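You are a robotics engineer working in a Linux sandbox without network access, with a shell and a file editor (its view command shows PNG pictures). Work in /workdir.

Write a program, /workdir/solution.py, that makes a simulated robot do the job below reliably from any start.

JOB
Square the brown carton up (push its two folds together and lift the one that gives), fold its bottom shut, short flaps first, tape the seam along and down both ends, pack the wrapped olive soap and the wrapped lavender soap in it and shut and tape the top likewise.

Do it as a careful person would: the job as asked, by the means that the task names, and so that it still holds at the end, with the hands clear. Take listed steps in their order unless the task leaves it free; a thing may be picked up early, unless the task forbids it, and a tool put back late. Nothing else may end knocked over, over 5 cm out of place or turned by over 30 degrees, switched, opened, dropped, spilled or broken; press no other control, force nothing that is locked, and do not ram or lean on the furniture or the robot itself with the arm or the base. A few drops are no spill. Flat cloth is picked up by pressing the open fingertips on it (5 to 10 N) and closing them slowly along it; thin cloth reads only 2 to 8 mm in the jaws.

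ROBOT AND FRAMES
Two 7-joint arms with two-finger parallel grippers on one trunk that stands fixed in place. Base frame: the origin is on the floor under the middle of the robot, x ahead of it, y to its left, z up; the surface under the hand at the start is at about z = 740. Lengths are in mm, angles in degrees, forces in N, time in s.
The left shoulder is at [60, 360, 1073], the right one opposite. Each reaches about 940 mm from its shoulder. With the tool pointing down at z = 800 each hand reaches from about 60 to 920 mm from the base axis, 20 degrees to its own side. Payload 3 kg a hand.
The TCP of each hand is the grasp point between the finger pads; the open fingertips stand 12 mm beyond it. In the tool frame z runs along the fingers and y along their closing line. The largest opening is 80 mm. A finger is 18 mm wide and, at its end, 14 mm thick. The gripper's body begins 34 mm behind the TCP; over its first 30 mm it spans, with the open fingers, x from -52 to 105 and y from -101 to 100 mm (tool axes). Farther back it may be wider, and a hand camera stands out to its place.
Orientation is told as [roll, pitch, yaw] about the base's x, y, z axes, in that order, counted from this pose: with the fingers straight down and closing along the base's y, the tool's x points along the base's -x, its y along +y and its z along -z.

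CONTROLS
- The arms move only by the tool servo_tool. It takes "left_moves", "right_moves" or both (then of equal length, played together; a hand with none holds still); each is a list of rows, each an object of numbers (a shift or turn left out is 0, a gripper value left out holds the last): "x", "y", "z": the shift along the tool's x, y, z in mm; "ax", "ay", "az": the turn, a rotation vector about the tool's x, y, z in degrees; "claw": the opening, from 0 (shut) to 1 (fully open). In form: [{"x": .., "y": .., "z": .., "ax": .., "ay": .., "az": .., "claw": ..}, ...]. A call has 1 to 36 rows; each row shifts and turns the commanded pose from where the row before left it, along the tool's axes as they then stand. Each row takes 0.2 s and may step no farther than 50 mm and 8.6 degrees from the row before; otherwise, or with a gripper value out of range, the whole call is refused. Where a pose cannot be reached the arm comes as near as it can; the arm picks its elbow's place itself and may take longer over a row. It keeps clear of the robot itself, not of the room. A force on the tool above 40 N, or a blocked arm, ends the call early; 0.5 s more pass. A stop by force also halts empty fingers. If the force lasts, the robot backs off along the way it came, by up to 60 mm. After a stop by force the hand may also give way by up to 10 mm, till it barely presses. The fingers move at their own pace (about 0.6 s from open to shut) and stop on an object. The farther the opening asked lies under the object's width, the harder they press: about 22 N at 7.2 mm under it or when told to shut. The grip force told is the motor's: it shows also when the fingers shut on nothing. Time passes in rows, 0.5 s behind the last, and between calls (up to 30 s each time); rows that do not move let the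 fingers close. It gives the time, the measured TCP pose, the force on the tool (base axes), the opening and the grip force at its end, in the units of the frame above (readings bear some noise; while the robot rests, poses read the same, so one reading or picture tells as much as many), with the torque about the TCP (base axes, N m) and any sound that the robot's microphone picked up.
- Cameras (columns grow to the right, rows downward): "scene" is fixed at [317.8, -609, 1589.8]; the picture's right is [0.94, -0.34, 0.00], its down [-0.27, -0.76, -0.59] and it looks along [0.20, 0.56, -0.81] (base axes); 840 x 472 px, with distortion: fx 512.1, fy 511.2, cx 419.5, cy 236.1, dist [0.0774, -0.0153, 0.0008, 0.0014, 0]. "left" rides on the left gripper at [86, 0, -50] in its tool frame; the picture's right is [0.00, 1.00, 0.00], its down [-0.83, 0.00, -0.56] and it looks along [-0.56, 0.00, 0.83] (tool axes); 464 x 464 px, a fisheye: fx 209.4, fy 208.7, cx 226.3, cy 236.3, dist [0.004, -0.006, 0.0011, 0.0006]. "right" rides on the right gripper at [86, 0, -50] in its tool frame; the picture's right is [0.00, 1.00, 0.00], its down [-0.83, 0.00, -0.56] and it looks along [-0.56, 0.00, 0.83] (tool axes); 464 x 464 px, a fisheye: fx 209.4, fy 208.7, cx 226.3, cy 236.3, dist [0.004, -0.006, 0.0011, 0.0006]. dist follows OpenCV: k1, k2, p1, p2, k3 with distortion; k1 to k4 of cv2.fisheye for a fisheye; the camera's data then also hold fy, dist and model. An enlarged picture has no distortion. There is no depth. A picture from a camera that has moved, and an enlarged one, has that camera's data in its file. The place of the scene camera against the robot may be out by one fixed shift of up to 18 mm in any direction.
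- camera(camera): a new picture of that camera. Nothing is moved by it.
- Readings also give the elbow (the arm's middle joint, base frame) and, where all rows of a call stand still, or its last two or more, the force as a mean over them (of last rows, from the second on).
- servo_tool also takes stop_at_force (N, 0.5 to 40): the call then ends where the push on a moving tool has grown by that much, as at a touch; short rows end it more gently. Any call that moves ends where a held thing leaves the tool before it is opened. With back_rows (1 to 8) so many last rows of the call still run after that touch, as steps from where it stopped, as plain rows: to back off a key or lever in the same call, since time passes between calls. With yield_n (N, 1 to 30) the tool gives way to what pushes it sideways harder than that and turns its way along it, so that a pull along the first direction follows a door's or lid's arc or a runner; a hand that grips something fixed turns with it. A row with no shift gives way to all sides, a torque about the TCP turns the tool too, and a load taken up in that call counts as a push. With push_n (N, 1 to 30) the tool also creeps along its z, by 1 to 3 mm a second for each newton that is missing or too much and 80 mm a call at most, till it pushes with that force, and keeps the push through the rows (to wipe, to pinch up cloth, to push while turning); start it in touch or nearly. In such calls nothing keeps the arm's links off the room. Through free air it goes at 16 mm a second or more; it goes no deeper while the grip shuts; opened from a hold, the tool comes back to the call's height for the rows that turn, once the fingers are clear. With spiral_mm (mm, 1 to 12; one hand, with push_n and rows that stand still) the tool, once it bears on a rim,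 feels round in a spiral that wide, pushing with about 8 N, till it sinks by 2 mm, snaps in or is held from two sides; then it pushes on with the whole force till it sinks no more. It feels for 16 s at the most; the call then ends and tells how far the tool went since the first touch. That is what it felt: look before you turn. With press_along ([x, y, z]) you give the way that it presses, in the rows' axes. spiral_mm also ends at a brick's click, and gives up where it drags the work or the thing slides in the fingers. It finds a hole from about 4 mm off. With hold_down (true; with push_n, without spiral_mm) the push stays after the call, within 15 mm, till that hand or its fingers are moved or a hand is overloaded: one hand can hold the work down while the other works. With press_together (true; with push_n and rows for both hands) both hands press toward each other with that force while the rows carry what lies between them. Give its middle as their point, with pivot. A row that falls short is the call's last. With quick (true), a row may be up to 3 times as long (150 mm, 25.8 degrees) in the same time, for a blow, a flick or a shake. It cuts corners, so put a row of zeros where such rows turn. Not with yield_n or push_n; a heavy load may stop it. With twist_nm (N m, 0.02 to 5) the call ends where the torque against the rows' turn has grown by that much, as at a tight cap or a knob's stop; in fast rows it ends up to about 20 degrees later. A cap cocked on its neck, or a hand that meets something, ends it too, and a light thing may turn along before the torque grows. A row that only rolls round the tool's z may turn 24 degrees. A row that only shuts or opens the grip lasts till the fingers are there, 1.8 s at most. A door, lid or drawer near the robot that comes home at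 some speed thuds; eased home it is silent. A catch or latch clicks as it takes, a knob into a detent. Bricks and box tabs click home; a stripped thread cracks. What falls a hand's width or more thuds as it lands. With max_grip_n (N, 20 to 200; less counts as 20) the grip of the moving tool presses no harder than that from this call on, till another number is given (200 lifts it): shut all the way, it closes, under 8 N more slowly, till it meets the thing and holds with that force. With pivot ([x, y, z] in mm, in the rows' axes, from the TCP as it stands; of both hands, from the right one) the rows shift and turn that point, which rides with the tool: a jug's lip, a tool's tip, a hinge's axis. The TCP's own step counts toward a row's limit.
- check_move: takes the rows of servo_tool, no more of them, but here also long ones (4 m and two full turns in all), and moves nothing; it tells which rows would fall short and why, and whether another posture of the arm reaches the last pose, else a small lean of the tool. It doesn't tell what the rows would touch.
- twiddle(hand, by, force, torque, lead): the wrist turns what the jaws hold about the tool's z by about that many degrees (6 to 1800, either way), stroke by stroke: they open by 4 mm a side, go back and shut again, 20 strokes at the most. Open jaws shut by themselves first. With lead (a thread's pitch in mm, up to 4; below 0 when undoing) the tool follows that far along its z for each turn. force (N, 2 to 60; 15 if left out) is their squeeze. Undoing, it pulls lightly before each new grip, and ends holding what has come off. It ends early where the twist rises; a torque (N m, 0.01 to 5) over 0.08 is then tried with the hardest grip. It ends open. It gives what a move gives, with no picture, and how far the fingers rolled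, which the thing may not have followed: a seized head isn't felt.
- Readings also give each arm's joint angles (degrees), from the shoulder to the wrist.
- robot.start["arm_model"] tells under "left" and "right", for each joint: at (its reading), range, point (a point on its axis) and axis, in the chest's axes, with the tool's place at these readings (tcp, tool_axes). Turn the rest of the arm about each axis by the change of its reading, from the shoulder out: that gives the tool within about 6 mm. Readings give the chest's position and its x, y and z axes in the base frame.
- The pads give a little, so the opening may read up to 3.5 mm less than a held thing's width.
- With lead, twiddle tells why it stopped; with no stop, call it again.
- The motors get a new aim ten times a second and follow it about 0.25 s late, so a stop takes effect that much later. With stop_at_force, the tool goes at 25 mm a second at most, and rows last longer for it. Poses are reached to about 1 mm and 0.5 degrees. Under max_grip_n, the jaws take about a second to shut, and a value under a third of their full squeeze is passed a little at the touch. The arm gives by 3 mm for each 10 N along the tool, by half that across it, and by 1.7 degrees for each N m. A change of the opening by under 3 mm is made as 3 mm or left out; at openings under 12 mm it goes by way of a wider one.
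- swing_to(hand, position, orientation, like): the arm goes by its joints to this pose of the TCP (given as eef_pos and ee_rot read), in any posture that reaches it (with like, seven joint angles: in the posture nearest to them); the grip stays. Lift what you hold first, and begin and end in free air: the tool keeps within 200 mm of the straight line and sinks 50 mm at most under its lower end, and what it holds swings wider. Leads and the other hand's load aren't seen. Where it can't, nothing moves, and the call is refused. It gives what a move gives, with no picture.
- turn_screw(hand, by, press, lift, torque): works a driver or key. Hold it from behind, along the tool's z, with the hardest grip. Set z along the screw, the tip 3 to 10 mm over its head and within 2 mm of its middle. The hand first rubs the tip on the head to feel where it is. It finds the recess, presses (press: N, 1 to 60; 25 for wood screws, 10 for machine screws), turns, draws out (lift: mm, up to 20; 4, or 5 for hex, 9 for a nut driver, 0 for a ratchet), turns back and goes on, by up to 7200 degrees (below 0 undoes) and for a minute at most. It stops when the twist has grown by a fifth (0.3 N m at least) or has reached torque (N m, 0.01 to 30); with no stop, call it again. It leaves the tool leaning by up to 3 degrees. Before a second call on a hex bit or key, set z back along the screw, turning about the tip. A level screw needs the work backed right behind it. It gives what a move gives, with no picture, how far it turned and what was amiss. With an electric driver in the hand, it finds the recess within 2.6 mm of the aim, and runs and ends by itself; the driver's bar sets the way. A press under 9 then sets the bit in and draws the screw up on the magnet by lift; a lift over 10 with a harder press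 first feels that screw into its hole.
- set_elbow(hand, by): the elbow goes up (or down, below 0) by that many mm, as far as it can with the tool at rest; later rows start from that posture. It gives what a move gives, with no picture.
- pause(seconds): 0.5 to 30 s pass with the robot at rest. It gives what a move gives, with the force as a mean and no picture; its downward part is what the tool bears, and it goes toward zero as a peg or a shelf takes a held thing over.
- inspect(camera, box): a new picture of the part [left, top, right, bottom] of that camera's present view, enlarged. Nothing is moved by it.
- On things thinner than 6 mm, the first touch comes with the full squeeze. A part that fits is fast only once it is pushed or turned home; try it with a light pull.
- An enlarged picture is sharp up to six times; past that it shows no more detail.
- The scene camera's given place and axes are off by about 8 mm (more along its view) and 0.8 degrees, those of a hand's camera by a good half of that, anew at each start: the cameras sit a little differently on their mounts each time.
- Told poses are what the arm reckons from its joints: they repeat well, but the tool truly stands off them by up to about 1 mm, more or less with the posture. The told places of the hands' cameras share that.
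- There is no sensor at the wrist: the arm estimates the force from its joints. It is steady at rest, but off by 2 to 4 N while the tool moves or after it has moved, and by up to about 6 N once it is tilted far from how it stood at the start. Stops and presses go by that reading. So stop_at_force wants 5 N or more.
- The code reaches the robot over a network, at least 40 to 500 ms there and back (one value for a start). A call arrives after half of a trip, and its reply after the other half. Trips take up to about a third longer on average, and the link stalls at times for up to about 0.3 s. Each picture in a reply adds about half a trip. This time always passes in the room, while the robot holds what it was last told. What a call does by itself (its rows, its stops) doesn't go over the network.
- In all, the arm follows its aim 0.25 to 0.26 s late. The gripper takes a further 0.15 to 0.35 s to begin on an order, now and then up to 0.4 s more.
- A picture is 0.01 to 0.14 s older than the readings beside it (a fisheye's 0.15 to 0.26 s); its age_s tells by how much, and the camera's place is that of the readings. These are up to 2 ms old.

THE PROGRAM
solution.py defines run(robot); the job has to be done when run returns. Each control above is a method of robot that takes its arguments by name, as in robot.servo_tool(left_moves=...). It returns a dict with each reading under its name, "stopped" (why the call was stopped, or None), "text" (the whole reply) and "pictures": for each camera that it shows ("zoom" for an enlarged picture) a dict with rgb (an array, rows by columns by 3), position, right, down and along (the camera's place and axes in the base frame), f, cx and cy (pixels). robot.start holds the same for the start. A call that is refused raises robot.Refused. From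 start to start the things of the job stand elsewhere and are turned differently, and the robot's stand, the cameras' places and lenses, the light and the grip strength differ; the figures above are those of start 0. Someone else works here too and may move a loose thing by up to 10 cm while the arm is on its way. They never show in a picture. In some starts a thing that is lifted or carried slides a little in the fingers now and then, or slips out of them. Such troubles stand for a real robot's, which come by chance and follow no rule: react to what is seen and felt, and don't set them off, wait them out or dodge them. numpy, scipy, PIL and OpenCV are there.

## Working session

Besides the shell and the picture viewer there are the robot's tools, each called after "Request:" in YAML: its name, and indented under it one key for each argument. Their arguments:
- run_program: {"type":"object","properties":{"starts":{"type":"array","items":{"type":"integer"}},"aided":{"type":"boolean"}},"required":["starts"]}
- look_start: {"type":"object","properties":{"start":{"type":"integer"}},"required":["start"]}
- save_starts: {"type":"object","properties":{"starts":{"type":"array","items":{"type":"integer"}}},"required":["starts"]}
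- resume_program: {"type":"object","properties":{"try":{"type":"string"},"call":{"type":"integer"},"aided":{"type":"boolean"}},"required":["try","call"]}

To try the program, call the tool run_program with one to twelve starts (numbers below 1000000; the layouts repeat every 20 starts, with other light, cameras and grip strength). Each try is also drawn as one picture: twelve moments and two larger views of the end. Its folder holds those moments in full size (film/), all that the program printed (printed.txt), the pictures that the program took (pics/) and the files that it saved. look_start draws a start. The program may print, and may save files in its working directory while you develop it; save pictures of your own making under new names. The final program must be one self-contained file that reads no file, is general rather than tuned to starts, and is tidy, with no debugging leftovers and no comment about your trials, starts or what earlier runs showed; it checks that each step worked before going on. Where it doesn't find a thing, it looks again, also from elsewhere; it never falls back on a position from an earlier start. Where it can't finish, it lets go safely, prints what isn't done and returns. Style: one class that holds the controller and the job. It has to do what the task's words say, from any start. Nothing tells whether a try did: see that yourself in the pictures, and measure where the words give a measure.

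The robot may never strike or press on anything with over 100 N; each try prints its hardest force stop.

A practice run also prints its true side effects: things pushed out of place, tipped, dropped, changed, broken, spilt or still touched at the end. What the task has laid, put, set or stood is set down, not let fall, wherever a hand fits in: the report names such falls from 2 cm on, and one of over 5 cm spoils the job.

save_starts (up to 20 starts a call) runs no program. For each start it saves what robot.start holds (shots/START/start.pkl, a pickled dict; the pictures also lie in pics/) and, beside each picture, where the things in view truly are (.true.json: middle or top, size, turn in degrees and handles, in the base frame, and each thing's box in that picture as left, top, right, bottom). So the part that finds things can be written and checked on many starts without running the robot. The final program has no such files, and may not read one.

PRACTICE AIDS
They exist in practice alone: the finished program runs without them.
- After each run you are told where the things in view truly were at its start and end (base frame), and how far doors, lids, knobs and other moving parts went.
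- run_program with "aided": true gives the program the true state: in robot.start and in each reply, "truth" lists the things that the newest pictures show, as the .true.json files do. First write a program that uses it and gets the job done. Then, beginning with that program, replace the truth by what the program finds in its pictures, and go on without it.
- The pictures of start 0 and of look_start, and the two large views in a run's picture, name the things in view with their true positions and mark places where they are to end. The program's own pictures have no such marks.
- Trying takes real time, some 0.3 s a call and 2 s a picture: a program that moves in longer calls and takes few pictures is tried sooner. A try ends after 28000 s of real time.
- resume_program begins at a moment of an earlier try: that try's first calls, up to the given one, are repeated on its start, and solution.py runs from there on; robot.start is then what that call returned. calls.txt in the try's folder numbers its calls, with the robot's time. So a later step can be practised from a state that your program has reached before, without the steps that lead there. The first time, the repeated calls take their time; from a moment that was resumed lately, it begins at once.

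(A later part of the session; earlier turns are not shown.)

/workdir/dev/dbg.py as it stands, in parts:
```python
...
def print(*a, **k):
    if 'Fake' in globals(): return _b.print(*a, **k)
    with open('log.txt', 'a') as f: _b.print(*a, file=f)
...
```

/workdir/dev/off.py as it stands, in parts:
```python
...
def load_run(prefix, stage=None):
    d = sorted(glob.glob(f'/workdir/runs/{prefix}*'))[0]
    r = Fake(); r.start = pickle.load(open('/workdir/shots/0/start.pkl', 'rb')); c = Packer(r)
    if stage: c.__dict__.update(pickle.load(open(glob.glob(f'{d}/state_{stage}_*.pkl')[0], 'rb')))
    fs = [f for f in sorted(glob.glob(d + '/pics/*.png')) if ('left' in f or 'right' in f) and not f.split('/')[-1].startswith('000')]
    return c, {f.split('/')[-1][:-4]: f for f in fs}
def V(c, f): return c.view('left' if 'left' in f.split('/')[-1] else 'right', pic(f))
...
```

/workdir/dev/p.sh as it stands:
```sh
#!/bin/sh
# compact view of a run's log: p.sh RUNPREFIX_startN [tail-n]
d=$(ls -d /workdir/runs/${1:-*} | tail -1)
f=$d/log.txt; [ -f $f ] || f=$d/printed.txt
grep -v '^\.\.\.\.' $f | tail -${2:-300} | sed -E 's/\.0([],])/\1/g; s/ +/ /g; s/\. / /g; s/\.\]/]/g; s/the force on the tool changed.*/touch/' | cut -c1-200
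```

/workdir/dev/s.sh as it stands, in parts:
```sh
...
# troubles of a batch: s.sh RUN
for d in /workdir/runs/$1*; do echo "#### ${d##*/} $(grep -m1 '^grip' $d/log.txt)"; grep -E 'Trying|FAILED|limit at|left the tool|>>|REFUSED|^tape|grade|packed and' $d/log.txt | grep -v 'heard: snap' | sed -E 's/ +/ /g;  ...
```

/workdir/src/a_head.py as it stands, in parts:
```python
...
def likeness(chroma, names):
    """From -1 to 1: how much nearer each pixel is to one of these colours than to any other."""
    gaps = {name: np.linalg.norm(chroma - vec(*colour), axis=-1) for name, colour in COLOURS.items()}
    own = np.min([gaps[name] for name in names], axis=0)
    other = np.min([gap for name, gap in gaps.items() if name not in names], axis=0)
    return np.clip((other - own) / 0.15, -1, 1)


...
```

```bash
cd /workdir; for s in 21 6 0 13 35; do echo "### $s"; sh dev/p.sh 062_start$s 100000 | awk '/== 4/{f=1} f' | grep -E '^tape|Trying|FAILED|DROP|RECOV|^fallen|^lay flat|reach|REFUSED|limit|left the|^seat|rolled to \(104|meet' | sed -E 's/true.*turn/turn/; s/pitch.*FL[^w]*//; s/approached as far as the arm can: //' | cut -c1-135 | uniq | head -24; done
```

```text
### 21
seat 256 15.7
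seat 255 15.8
[176] rolled to (104, 20) turn 0.2 w 22.0 rr
tape [58 63] [[10, 13, 16, 11, 8], [37, 36, 38, 37, 35]]
== DROP at 2.0 218
fallen [637 -41 251.9 -92.8 50.1] [668, -43, 827]
lay flat [637 -41 251.9 -92.8 50.1] True -15.948630147049824 74.05136985295017 [ 585.7 -264.6 -81.2]
Trying again, as the fingers miss the fallen gun.
fallen [ 803.6 -581.1 229.5 188 -10.8] [710, -531, 838]
lay flat [ 803.6 -581.1 229.5 188 -10.8] False 140.9769124577321 50.97691245773211 [ 585.7 -264.6 -81.2]
 REFUSED right [ 900.5 -499.9 1040 ] it found no way there; nothing moved
 >> 281 right hand out of reach, row 8 (row 8: the arm is stretched; short by 12.0 mm and 1.0 degrees)
 >> 282 right hand out of reach, row 2 (row 2: the arm is stretched; short by 11.0 mm and 0.0 degrees)
FAILED the right hand does not get through ['persist', 'return_gun', 'see_gun', 'search', 'retrieve_gun', 'lay_gun_flat', 'go', 'need']
### 6
seat 252 16.0
[175] rolled to (104, 20) turn 1.5 w 22.0 
Trying again, as the tape does not take hold.
seat 252 16.0
seat 130 34.3
Trying again, as the gun has slid in the fingers.
seat 252 16.0
[261] rolled to (104, 20) turn 0.5 w 22.0 rr
tape [44 48] [[26, 29, 31, 28, 26], [35, 34, 36, 34, 32]]
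== DROP at 2.5 301
 REFUSED right [415.3 266.2 960 ] it found no way there; nothing moved
 >> 328 right hand out of reach, row 26 (row 26: the arm would meet the other arm; short by 9.0 mm and 5.0 degrees)
fallen [649.7 -19.1 244.8 -93.5 47.8] [685, -17, 827]
lay flat [649.7 -19.1 244.8 -93.5 47.8] True -22.648728133214973 67.35127186678503 [ 597.2 -265.9 -80.4]
Trying again, as the fingers miss the fallen gun.
fallen [591.2 525.5 205 150.8 -9.9] [840, -445, 789]
lay flat [591.2 525.5 205 150.8 -9.9] False 109.56765041287514 199.56765041287514 [ 597.2 -265.9 -80.4]
 REFUSED right [ 704.1 577.5 1040 ] it found no way there; nothing moved
 >> 370 right hand out of reach, row 15 (row 15: the arm is stretched; short by 25.0 mm and 3.0 degrees)
 >> 371 right hand out of reach, row 1 (row 1: the arm is stretched; short by 31.0 mm and 3.0 degrees)
FAILED the right hand does not get through ['persist', 'return_gun', 'see_gun', 'search', 'retrieve_gun', 'lay_gun_flat', 'go', 'need']
### 0
seat 252 16.0
[155] rolled to (104, 20) turn 0.5 w 22.1 r
Trying again, as the tape does not take hold.
 REFUSED left [ 450 380 1100] it found no way there; nothing moved
seat 252 16.0
[198] rolled to (104, 20) turn -0.2 w 22.1 rr
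 STOP 218 stopped in row 25 (right hand): the held thing left the tool; the commanded FL [ 0 -0 18] FR [ 0 1 -2]
fallen [ 516.4 -119.5 298.1 10.6 -1.5] [511, -122, 769]
 STOP 244 stopped in row 25 (right hand): the held thing left the tool; the commanded FL [ 0 -1 0] FR [-2 0 -0]
Trying again, as the right hand does not get through.
fallen None [340, -369, 767]
Trying again, as a thing cannot be found any more.
fallen None [340, -369, 767]
Trying again, as a thing cannot be found any more.
fallen None [340, -369, 767]
Trying again, as a thing cannot be found any more.
fallen None [340, -369, 767]
Trying again, as a thing cannot be found any more.
fallen None [340, -369, 767]
Trying again, as a thing cannot be found any more.
fallen None [340, -369, 767]
Trying again, as a thing cannot be found any more.
fallen None [340, -369, 767]
FAILED a thing cannot be found any more ['tape', 'persist', 'start_again', 'persist', 'return_gun', 'see_gun', 'search']
### 13
seat 251 16.1
[169] rolled to (104, 20) turn 0.6 w 22.0 rr
tape [46 50] [[37, 35, 46, 37, 34], [40, 38, 39, 38, 39]]
== DROP at 1.0 209
fallen [ 551.3 -137.3 292.9 10 -1.4] [547, -138, 769]
RECOVERED 264
== DROP at 2.0 264
fallen [546.9 521.1 213.1 164.6 -8.9] [770, -88, 767]
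lay flat [546.9 521.1 213.1 164.6 -8.9] False 120.60855841154101 30.60855841154101 [ 569.1 -268 -78.6]
 REFUSED right [ 656.7 582.2 1040 ] it found no way there; nothing moved
 >> 302 right hand out of reach, row 16 (row 16: the arm is stretched; short by 31.0 mm and 2.0 degrees)
 >> 303 right hand out of reach, row 1 (row 1: the arm is stretched; short by 31.0 mm and 2.0 degrees)
Trying again, as the right hand does not get through.
fallen [544.5 520.8 211 160.3 -9.2] [770, -88, 767]
lay flat [544.5 520.8 211 160.3 -9.2] False 117.70061507629336 27.70061507629336 [ 569.1 -268 -78.6]
 REFUSED right [ 654.9 579.8 1040 ] it found no way there; nothing moved
 >> 324 right hand out of reach, row 16 (row 16: the arm is stretched; short by 28.0 mm and 2.0 degrees)
 >> 325 right hand out of reach, row 1 (row 1: the arm is stretched; short by 31.0 mm and 2.0 degrees)
FAILED the right hand does not get through ['persist', 'return_gun', 'see_gun', 'search', 'retrieve_gun', 'lay_gun_flat', 'go', 'need']
### 35
seat 231 17.9
seat 234 17.6
[166] rolled to (104, 20) turn 0.1 w 21.9 rrr
tape [52 55] [[59, 57, 58, 59, 57], [39, 34, 34, 34, 33]]
== DROP at 2.5 208
fallen None [656, -45, 827]
fallen [686.2 -17.9 375.4 191.1 56.2] [656, -45, 827]
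lay flat [686.2 -17.9 375.4 191.1 56.2] False -83.88727265515593 6.112727344844075 [ 513.6 -262.5 -71.8]
Trying again, as the fingers miss the fallen gun.
fallen [ 694 -5 32.4 -149.1 55.9] [664, -69, 827]
lay flat [ 694 -5 32.4 -149.1 55.9] False -84.0216949409236 5.978305059076405 [ 513.6 -262.5 -71.8]
FAILED the fingers miss the fallen gun ['persist', 'return_gun', 'see_gun', 'search', 'retrieve_gun', 'lay_gun_flat', 'need']
```

```bash
cd /workdir; for s in 6 0; do echo "### $s"; sh dev/p.sh 062_start$s 100000 | awk '/== 4/{f=1} f' | grep -E 'start true|rolled|touch|blade|Trying|STOP|^carry|standing|thud' | sed -E 's/FL[^w]*//' | cut -c1-150 | head -$((s==0?24:6)); done; grep -h 'end taken' runs/062*/log.txt | sed -E 's/.*FR/FR/' | head -4; sed -n '/^21[5-9] /p;/^24[0-5] /p' runs/062_start0/q.txt | sed -E 's/ l .* r / r /'
```

```text
### 6
carry [ 690.9 -486 10.5] [ 579.6 -252.8 -80.8] 20
[170] start true [149.6 2.4 -67.7] in-hand [2.3 1.7 4.4] turn 0.4 pitch 1.4 FR [ 2 -0 -8] w 22.0 
[175] rolled to (104, 20) true [117.3 -1.9 16.4] in-hand [-2.6 4.9 -0.8] turn 1.5 pitch 0.1 FR [ 7 1 -7] w 22.0 
Trying again, as the tape does not take hold.
carry [ 579.6 -252.8 -80.8] [ 694.3 -486.8 10.2] 20
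[191] standing [507.5 65.7 -21.3 43.8 0.7] 0.91 err [-1.5 -5.8 -1.3] W87 b:89,89,39,51 t:0,0,0,8
### 0
carry [ 540.1 -585.1 10.4] [ 571.8 -243.1 -78.8] 20
[150] start true [148.3 2.4 -67.8] in-hand [-0.3 2.6 4.2] turn 0.8 pitch 1.4 FR [-0 1 -6] w 22.1 
[155] rolled to (104, 20) true [106.5 -10.8 18.3] in-hand [-1.9 1.5 -8.7] turn 0.5 pitch -2.8 FR [-1 2 -8] w 22.1 r
 STOP 156 stopped in row 7 (right hand): touch
[157] touch 2.1 true [106.2 -10.8 13.3] in-hand [-2.2 1.1 -9.1] turn 0.4 pitch -2.9 FR [-0 2 -3] w 22.1 r
[159] rolled to (20, 11) true [19.9 -7.8 13.7] in-hand [-1.9 -0.3 -9.1] turn 0.0 pitch -2.8 FR [-1 2 1] w 22.1 s
Trying again, as the tape does not take hold.
carry [ 571.4 -241 -78.8] [ 542.4 -585.9 8.8] 20
[176] standing [546.8 118 10.1 53.6 3 ] 0.89 err [ 0.3 -0 1.1] W87 b:90,90,53,53 t:0,-0,1,2
carry [ 544.7 -584.4 9.3] [ 572.9 -231.5 -79.9] 20
[193] start true [146.1 2.2 -67.1] in-hand [1 0.4 4.5] turn 0.1 pitch 1.3 FR [-1 2 -7] w 22.1 s
[198] rolled to (104, 20) true [104.7 -2.6 19 ] in-hand [-1.3 -0.4 -1.1] turn -0.2 pitch -0.3 FR [-2 1 -7] w 22.1 rr
 STOP 199 stopped in row 7 (right hand): touch
[200] touch 0.9 true [106.4 -2.9 13.4] in-hand [-1.2 1.8 -1.5] turn 0.6 pitch -0.5 FR [-2 1 -3] w 22.1 rrr
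[202] rolled to (20, 11) true [22.2 -1.9 13.4] in-hand [-1.2 0 -2.6] turn 0.1 pitch -0.9 FR [1 1 2] w 22.1 rr
[205] rolled to (-100, 11) true [-94.5 -2.8 13.6] in-hand [-1.4 2.1 -2.2] turn 0.5 pitch -0.7 FR [2 2 3] w 22.1 rrr
[211] rolled to (-116, -57) true [-125.2 -6.3 -77.3] in-hand [ 2.7 -15 -7.4] turn -4.9 pitch -2.3 FR [-7 -0 -4] w 23.5 rr
[214] blade 52 true [-123.1 -6.5 -64 ] in-hand [ 3 -17.1 -7.7] turn -5.6 pitch -2.4 FR [-5 1 -8] w 24.0 
[216] blade 48 true [-125.5 -8.5 -62.6] in-hand [ 4.5 -18.3 -9.4] turn -5.9 pitch -3.0 FR [-4 1 -8] w 24.0 s
 STOP 218 stopped in row 25 (right hand): the held thing left the tool; the commanded 
carry [ 512.4 -122.1 -61.6] [ 542.4 -585.9 8.8] 290
 >> 244 heard: thud
 STOP 244 stopped in row 25 (right hand): the held thing left the tool; the commanded 
Trying again, as the right hand does not get through.
FR [-1. -1.  1.] FL [1. 0. 1.] w 34.6 s
FR [1. 0. 1.] FL [-2.  2. -0.] w 0.0 s
FR [ 1. -0. -0.] FL [-0.  2.  1.] w 0.0 s
FR [ 1.  0. -0.] FL [-0. -1.  0.] w 34.6 s
215 servo 488.2 r [331, 76, 1013] [59, -6, -10, 151, 129, 52, -22] 24
217 servo 490.9 r [286, 69, 1014] [60, -12, -7, 157, 135, 50, -26] 24
218 servo 496.8 r [563, -144, 880] [56, 20, -34, 127, 41, 40, 70] 0
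219 servo 499.2 r [563, -143, 1060] [59, -1, -39, 122, 16, 57, 91] 0
241 servo 540.6 r [478, -95, 840] [50, 17, -15, 136, -24, 32, 118] 56
242 servo 544.3 r [479, -95, 769] [61, 30, -24, 134, -12, 22, 112] 56
243 servo 546.3 r [479, -95, 769] [61, 30, -24, 134, -12, 22, 113] 22
244 servo 551.9 r [490, -274, 1061] [58, -25, -38, 141, -37, 62, 102] 0
245 servo 553.0 r [490, -273, 1062] [58, -25, -38, 141, -37, 63, 102] 0
```

```bash
cd /workdir; sh dev/p.sh 062_start6 100000 | awk '/== 4/{f=1} f' | head -12 | cut -c1-170; cat > tmp/t11.py <<'E'
exec(open('/workdir/dev/off.py').read())
c, P = load_run('062_start6', 4)
out = []
for k, f in P.items():
    if 'right' not in k or int(k[:3]) < 170: continue
    v = V(c, f); h = (v['grey'] < 12) | (likeness(v['chroma'], ['red']) > 0); w = np.sum(h[100:160, 55:405].mean(0) > 0.7)
    if w > 60: out.append(f)
print(out[:5])
cv2.imwrite('tmp/a.jpg', np.hstack([cv2.resize(cv2.imread(f)[180:400, 0:330], None, fx=2, fy=2) for f in (out[1], out[3])]))
E
python3 tmp/t11.py
```

```text
== 4 folding the bottom shut call 153
[158|282s] held C [557, 45, 866] y9.0 t92 W87 b:89,90,71,84 t:0,0,0,19 FL [-4 -3 17] FR [1 0 2]
gun [ 690.9 -486 10.5] [ 689 -486 10]
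grip 20.3
seat 252 16.0
carry [ 690.9 -486 10.5] [ 579.6 -252.8 -80.8] 20
[170] start true [149.6 2.4 -67.7] in-hand [2.3 1.7 4.4] turn 0.4 pitch 1.4 FR [ 2 -0 -8] FL [-3 -4 17] w 22.0 
seat 252 16.0
[175] rolled to (104, 20) true [117.3 -1.9 16.4] in-hand [-2.6 4.9 -0.8] turn 1.5 pitch 0.1 FR [ 7 1 -7] FL [-3 -3 17] w 22.0 
Trying again, as the tape does not take hold.
carry [ 579.6 -252.8 -80.8] [ 694.3 -486.8 10.2] 20
gun [ 698.1 -486.1 10.6] [ 696 -485 10]
['/workdir/runs/062_start6/pics/201_right.png', '/workdir/runs/062_start6/pics/204_right.png', '/workdir/runs/062_start6/pics/206_right.png', '/workdir/runs/062_start6/pics/210_right.png', '/workdir/runs/062_start6/pics/257_right.png']
```

View /workdir/tmp/a.jpg

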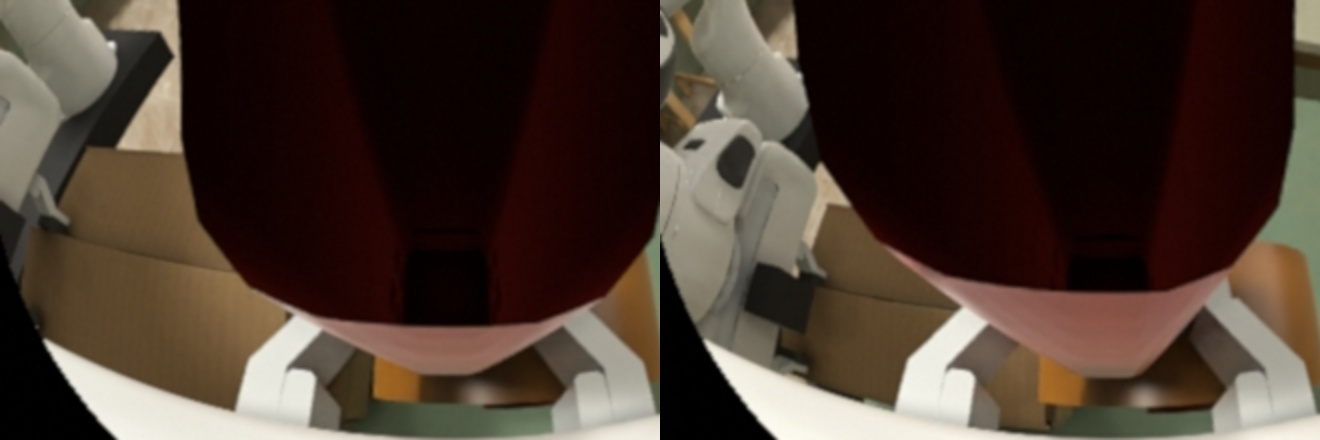

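```bash
cd /workdir; sh dev/p.sh 062_start6 100000 | awk '/== 3/{f=1} f' | grep -E 'standing|held C|long|creased' | head -12 | cut -c1-150; echo; for s in 21 0 13 35; do sh dev/p.sh 062_start$s 100000 | grep -B2 'held C' | grep -E 'standing|held C' | cut -c1-130; done; sed -n '/^15[4-8] /p' runs/062_start6/q.txt | sed -E 's/ r \[.*//'; grep -h 'held FL' runs/056*/log.txt | tr -s ' ' | cut -d' ' -f3-7 | tr '\n' ' '
```

```text
[115] standing [558.7 81.2 -88.3 -0.1 2.1] 0.92 err [ 0.7 -0.8 -0.3] W89 b:0,-0,0,0 t:0,0,1,-0
[127] standing [549.3 109.2 5.9 0.2 15.5] 0.94 err [ 0.3 -1.8 -1.1] W73 b:0,-0,0,0 t:0,0,1,-0
[136] standing [549.6 108.4 8.3 -39.7 0.8] 0.89 err [ 0.6 -1.1 0.3] W89 b:0,-0,-40,-39 t:0,0,1,0
[139|246s] creased FL [-4 -3 -0] FR [ 6 1 -1]
[145] standing [548.5 108.2 9.4 -38.8 1.6] 0.91 err [-0 -2.3 0.4] W88 b:85,88,-40,-39 t:0,0,0,1
[147|264s] long FL [-4 1 13] FR [ 1 -5 4]
[153] standing [551.5 95.8 9.2 37.5 1.3] 0.96 err [-1 3.3 -0.8] W87 b:88,88,42,33 t:0,0,2,1
[158|282s] held C [557, 45, 866] y9.0 t92 W87 b:89,90,71,84 t:0,0,0,19 FL [-4 -3 17] FR [1 0 2]
[191] standing [507.5 65.7 -21.3 43.8 0.7] 0.91 err [-1.5 -5.8 -1.3] W87 b:89,89,39,51 t:0,0,0,8
[204] standing [570.3 102.2 6.8 45.3 0 ] 0.92 err [ 0.3 -7.3 -0.2] W89 b:87,88,39,51 t:0,0,0,7
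[209|395s] held C [577, 32, 866] y7.0 t90 W89 b:90,90,90,90 t:0,0,1,7 FL [-5 0 20] FR [1 0 0]
[239] standing [569 108.2 9.3 53.8 1 ] 0.94 err [-0.5 -1.8 0.3] W88 b:89,89,53,53 t:0,0,1,7

[154] standing [555.9 108.3 8.5 40.9 1.4] 0.92 err [-0.6 -2.7 -0.5] W88 b:89,89,40,41 t:0,0,0,1
[159|297s] held C [564, 34, 866] y8.0 t90 Wnan b:90,90,90,90 t:0,nan,1,1 FL [-1 -1 17] FR [-2 -3 2]
[133] standing [548.1 107.7 11.2 40 3.4] 0.87 err [ 0.1 -0.3 1.2] W87 b:89,90,41,41 t:0,-0,0,2
[138|300s] held C [555, 40, 866] y9.0 t90 W87 b:90,90,90,90 t:0,-0,2,1 FL [-3 0 15] FR [-0 -0 -1]
[176] standing [546.8 118 10.1 53.6 3 ] 0.89 err [ 0.3 -0 1.1] W87 b:90,90,53,53 t:0,-0,1,2
[181|406s] held C [555, 41, 866] y9.0 t90 W87 b:90,90,90,90 t:0,-0,2,1 FL [-4 0 17] FR [ 2 -0 -2]
[147] standing [545.4 109.5 10.9 42.6 1.8] 0.96 err [-0.1 0.5 -0.1] W88 b:88,88,42,41 t:0,-0,0,1
[152|277s] held C [558, 32, 866] y11.0 t90 W88 b:90,90,89,90 t:0,-0,0,1 FL [-2 0 14] FR [ 0 1 -1]
[144] standing [497.2 129.8 14.8 42.8 2.6] 0.88 err [-0.3 1.3 0.8] W87 b:89,90,42,43 t:-0,0,0,1
[149|328s] held C [513, 52, 866] y14.0 t90 W87 b:90,90,90,90 t:-0,0,2,-0 FL [-3 4 19] FR [-1 -0 1]
154 servo 272.9 l [548, 268, 1137] [6, -12, -1, 123, 16, 68, -90] 0
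155 swing 276.9 l [467, 82, 1069] [30, -11, 5, 132, -3, 55, 46] 0
156 servo 278.0 l [466, 82, 998] [30, -6, 6, 138, -5, 44, 48] 58
157 servo 280.4 l [468, 80, 940] [29, 1, 6, 140, -6, 34, 49] 56
158 servo 282.1 l [468, 79, 937] [29, 1, 6, 141, -6, 34, 49] 56
FL [-1. -0. 15.] FR FL [-4. 0. 18.] FR FL [-7. 1. 19.] FR FL [-5. 1. 19.] FR FL [-6. 2. 17.] FR FL [-7. 1. 17.] FR FL [-4. 1. 17.] FR FL [-2. 1. 17.] FR FL [-5. -0. 16.] FR FL [-5. 0. 17.] FR FL [-1. -3. 17.] FR FL [-5. -2. 17.] FR FL [-2. -3. 16.] FR FL [-3. 1. 16.] FR FL [-4. 0. 17.] FR FL [-6. 0. 19.] FR FL [-4. 2. 18.] FR FL [-4. -2. 18.] FR FL [-4. -1. 17.] FR FL [-3. 2. 17.] FR FL [-5. 1. 18.] FR 
```

```bash
cd /workdir; ls; wc -l src/*.py
```

```text
dev
pics
runs
shots
solution.py
src
start0
tmp
  245 src/a_head.py
  324 src/b_ctl.py
  183 src/c_survey.py
  137 src/d_square.py
  161 src/e_shut.py
  233 src/f_tape.py
   65 src/g_pack.py
   57 src/z_tail.py
 1405 total
```

```bash
cd /workdir; cat src/a_head.py
```

```text
"""Square up a flat carton, shut and tape its bottom, pack two soaps, shut and tape its top.

Lengths are in mm, angles in degrees, forces in N. A pose is a pair (position, rotation matrix).
A thing's place is (x, y, yaw). The hand cameras do all the seeing.
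"""
import contextlib
import functools
import itertools
import math
import re

import cv2
import numpy as np
from scipy.optimize import least_squares, minimize
from scipy.spatial.transform import Rotation

X, Y, Z = np.eye(3)
TOOL_DOWN = np.diag([-1.0, 1.0, -1.0])
HANDS = {'left': 1, 'right': -1}
SHOULDERS = {'left': (60, 360), 'right': (60, -360)}
TABLE = 740.0
FINGERTIP = (0, 0, 12)

# The carton: outer half length and half width, crease to crease height, length of a flap.
HALF_LENGTH, HALF_WIDTH, HEIGHT, FLAP = 113.0, 78.0, 101.0, 76.0
LONG_WALL, END_WALL = 220.0, 150.0
SOAP = (120.0, 52.0, 40.0)
# In the tape gun's frame: where it is held, and the middle of its roller. The hand leans back over the
# handle: that lengthens the pads' bite on it and leaves the gun next to no room to droop.
GUN_GRIP, GUN_ROLLER, GUN_LEAN = (-40.0, -17.0, 30.0), (141.3, -50.3, 26.0), 17.0
# Roll and pitch of a fallen gun: on either side, leaning on something, or on its edge in one of three ways.
GUN_LIES = ((0, 0), (180, 0), (0, 40), (180, 40), (90, -7), (-90, -21), (-90, 49))

# Colours as (log red/green, log blue/green), counted from those of the table top.
COLOURS = {'table': (0.0, 0.0), 'grey': (0.15, 0.14), 'floor': (0.26, 0.04), 'card': (0.34, -0.18),
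           'olive': (-0.37, -0.26), 'lavender': (0.49, 0.69), 'red': (1.05, -0.04), 'roll': (0.58, -0.6)}
CELL = 4.0
MAP_X, MAP_Y = np.arange(120, 1000, CELL), np.arange(-950, 750, CELL)


def vec(*values):
    return np.array(values, float)


def unit(v):
    return np.asarray(v, float) / np.linalg.norm(v)


def rot(axis, degrees):
    return Rotation.from_rotvec(unit(axis) * math.radians(degrees)).as_matrix()


def sin(degrees):
    return math.sin(math.radians(degrees))


def cos(degrees):
    return math.cos(math.radians(degrees))


def wrap(angle, period=360):
    return (angle + period / 2) % period - period / 2


def heading(v):
    return math.degrees(math.atan2(v[1], v[0]))


def angle_between(a, b):
    return math.degrees(Rotation.from_matrix(a.T @ b).magnitude())


def axes(z, x):
    """The rotation with this z axis and an x axis as near as can be to the one given."""
    z = unit(z)
    x = unit(x - np.dot(x, z) * z)
    return np.column_stack([x, np.cross(z, x), z])


def down(yaw):
    return rot(Z, yaw) @ TOOL_DOWN


def wrist_yaw(hand, rotation):
    """The yaw of a hand whose fingers point down, counted within the turn that its wrist can make."""
    return wrap(heading(-rotation[:, 0]) + 60 * HANDS[hand]) - 60 * HANDS[hand]


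def leaning(hand, degrees):
    """Fingers closing along x, the camera on the hand's own side, the wrist leaning out to that side."""
    return rot(X, -HANDS[hand] * degrees) @ down(-90 * HANDS[hand])


def level(roll):
    """Fingers pointing to the robot's left, the camera rolled by this much from the top toward the front."""
    return rot(Y, roll) @ axes(Y, Z)


def raised(pose, height):
    return pose[0] + Z * height, pose[1]


def tip(point, rotation, offset=FINGERTIP):
    """The pose that puts this point of the tool on that point of the room."""
    return point - rotation @ vec(*offset), rotation


def stretched(hand, point, rotation):
    """The fingertips on this point, the wrist leaning back toward the shoulder as far as the reach asks."""
    out = vec(*point[:2] - SHOULDERS[hand], 0)
    return tip(point, rot(np.cross(out, Z), np.clip((np.linalg.norm(out) - 760) / 3.5, 0, 20)) @ rotation)


def placed(place, points, z=TABLE):
    """Points given in a thing's own frame, in the base frame."""
    c, s = cos(place[2]), sin(place[2])
    return np.asarray(points, float) @ vec((c, s, 0), (-s, c, 0), (0, 0, 1)) + vec(place[0], place[1], z)


def block(xs, ys, zs):
    return vec(*itertools.product(xs, ys, zs))


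def disc(x, y, radius, zs):
    return vec(*((x + radius * cos(a), y + radius * sin(a), z) for a in range(0, 360, 15) for z in zs))


def flat_shape(place):
    """The flat carton about its middle; x runs from the fold of the lower layer to the one that lifts."""
    return [placed(place, block((-186, 186), (-51, 51), (1, 10))),
            placed(place, block((-182, 182), (-126, 126), (2, 11)))]


def tube_shape(place):
    """The carton lying on a long wall, about that wall's middle; place[3] is the end walls' angle."""
    x, z = END_WALL * cos(place[3]), 6 + END_WALL * sin(place[3])
    corners = ((-HALF_LENGTH, 0), (HALF_LENGTH, 0), (x - HALF_LENGTH, z), (x + HALF_LENGTH, z))
    return [placed(place, [(a, y, b) for a, b in corners for y in (-125, 125)])]


def standing_shape(place, rim, long_angle, short_angle, skew):
    """The standing carton, x along its seam, its upper flaps folded inward and its end walls askew by these angles."""
    parts = [block((-HALF_LENGTH, HALF_LENGTH), (-HALF_WIDTH, HALF_WIDTH), (TABLE - rim, 1))]
    for side in (-1, 1):
        parts.append(vec(*((x, side * (HALF_WIDTH - 1 - r * sin(long_angle)), r * cos(long_angle))
                           for x in (-107, 107) for r in (0, FLAP))))
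        parts.append(vec(*((side * (HALF_LENGTH - 1 - r * sin(short_angle)), y, r * cos(short_angle) - 4)
                           for y in (-72, 72) for r in (0, FLAP))))
    shear = vec((1, 0, 0), (sin(skew), cos(skew), 0), (0, 0, 1))
    return [placed(place, part @ shear, rim) for part in parts]


def soap_shape(place, width=SOAP[1], height=SOAP[2], foot=TABLE):
    """The band of a soap's wrapper and its two coloured ends."""
    return [placed(place, block(span, (-width / 2, width / 2), (0, height)), foot)
            for span in ((-31, 31), (-SOAP[0] / 2, -31), (31, SOAP[0] / 2))]


@functools.cache
def gun_parts():
    """In the tape gun's frame: its side plate, roll, hub and handle, and the tape on its way to the roller."""
    plate = vec(*((u, v, 0) for u, v in ((-39, -35), (-39, 22), (66, 23), (152, -45), (145, -61))))
    tape = vec(*((u, v, z) for u, v in ((82, 35), (131, -56)) for z in (2, 50)))
    return [plate, disc(36, 10, 52.5, (2, 50)), disc(36, 10, 30, (50, 57)), block((-153, -27), (-28, -6), (17, 41)), tape]


def gun_pose(place, roll=0, pitch=0):
    """The pose of a gun that touches the table, rolled about its handle and with the handle raised by these angles."""
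    turn = rot(Z, place[2]) @ rot(Y, pitch) @ rot(X, roll)
    return vec(*place[:2], TABLE - (np.vstack(gun_parts()) @ turn[2]).min()), turn


def gun_shape(place):
    origin, turn = gun_pose(place, *place[3:])
    return [origin + part @ turn.T for part in gun_parts()]


def pixels(view, points):
    """Where points of the room fall in a fisheye picture."""
    local = (np.asarray(points, float) - view['position']) @ view['axes']
    r = np.hypot(local[..., 0], local[..., 1]) + 1e-9
    t = np.arctan2(r, local[..., 2])
    k = view['dist']
    gain = t * (1 + t ** 2 * (k[0] + t ** 2 * (k[1] + t ** 2 * (k[2] + t ** 2 * k[3])))) / r
    return local[..., :2] * gain[..., None] * view['focal'] + view['centre']


def sample(view, points, layer):
    """A layer of the picture at a grid of points, and which of them the picture shows."""
    uv = pixels(view, points).astype(np.float32)
    shown = (np.linalg.norm(uv - view['centre'], axis=-1) < 218) & (uv[..., 1] < view['centre'][1] + 52)
    return cv2.remap(view[layer], uv[..., 0], uv[..., 1], cv2.INTER_LINEAR), shown


def likeness(chroma, names):
    """From -1 to 1: how much nearer each pixel is to one of these colours than to any other."""
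    gaps = {name: np.linalg.norm(chroma - vec(*colour), axis=-1) for name, colour in COLOURS.items()}
    own = np.min([gaps[name] for name in names], axis=0)
    other = np.min([gap for name, gap in gaps.items() if name not in names], axis=0)
    return np.clip((other - own) / 0.15, -1, 1)


def map_points(z):
    return np.stack(np.broadcast_arrays(MAP_X[:, None], MAP_Y[None, :], float(z)), axis=-1)


def cells(points):
    """Points of the room as (column, row) of the table's map."""
    points = np.asarray(points, float)
    return np.rint(np.stack([points[..., 1] - MAP_Y[0], points[..., 0] - MAP_X[0]], -1) / CELL).astype(np.int32)


def footprint(parts):
    """The cells of the map that these convex parts cover."""
    mask = np.zeros((len(MAP_X), len(MAP_Y)), np.uint8)
    for part in parts:
        cv2.fillConvexPoly(mask, cv2.convexHull(cells(part)), 1)
    return mask


def depth(mask):
    """How far each cell lies within a mask; below zero outside it."""
    return CELL * (cv2.distanceTransform(mask, cv2.DIST_L2, 5) - cv2.distanceTransform(1 - mask, cv2.DIST_L2, 5))


def room(field, place, xs, ys):
    """The least value of a map over a rectangle in a thing's own frame."""
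    grid = np.stack(np.meshgrid(np.linspace(*xs, 12), np.linspace(*ys, 12), [0]), -1).reshape(-1, 3)
    column, row = cells(placed(place, grid)).T
    return field[row.clip(0, len(MAP_X) - 1), column.clip(0, len(MAP_Y) - 1)].min()


def blobs(mask):
    """The connected patches of a mask over the map, largest first, each as an array of (x, y)."""
    count, labels, stats, _ = cv2.connectedComponentsWithStats(mask.astype(np.uint8))
    order = sorted(range(1, count), key=lambda k: -stats[k, cv2.CC_STAT_AREA])[:6]
    return [np.argwhere(labels == k) * CELL + (MAP_X[0], MAP_Y[0]) for k in order]


def long_axis(points):
    """The place of the smallest rectangle round these points, its length and its width."""
    (x, y), (a, b), turn = cv2.minAreaRect(points.astype(np.float32))
    return vec(x, y, turn if a > b else turn + 90), max(a, b), min(a, b)
```

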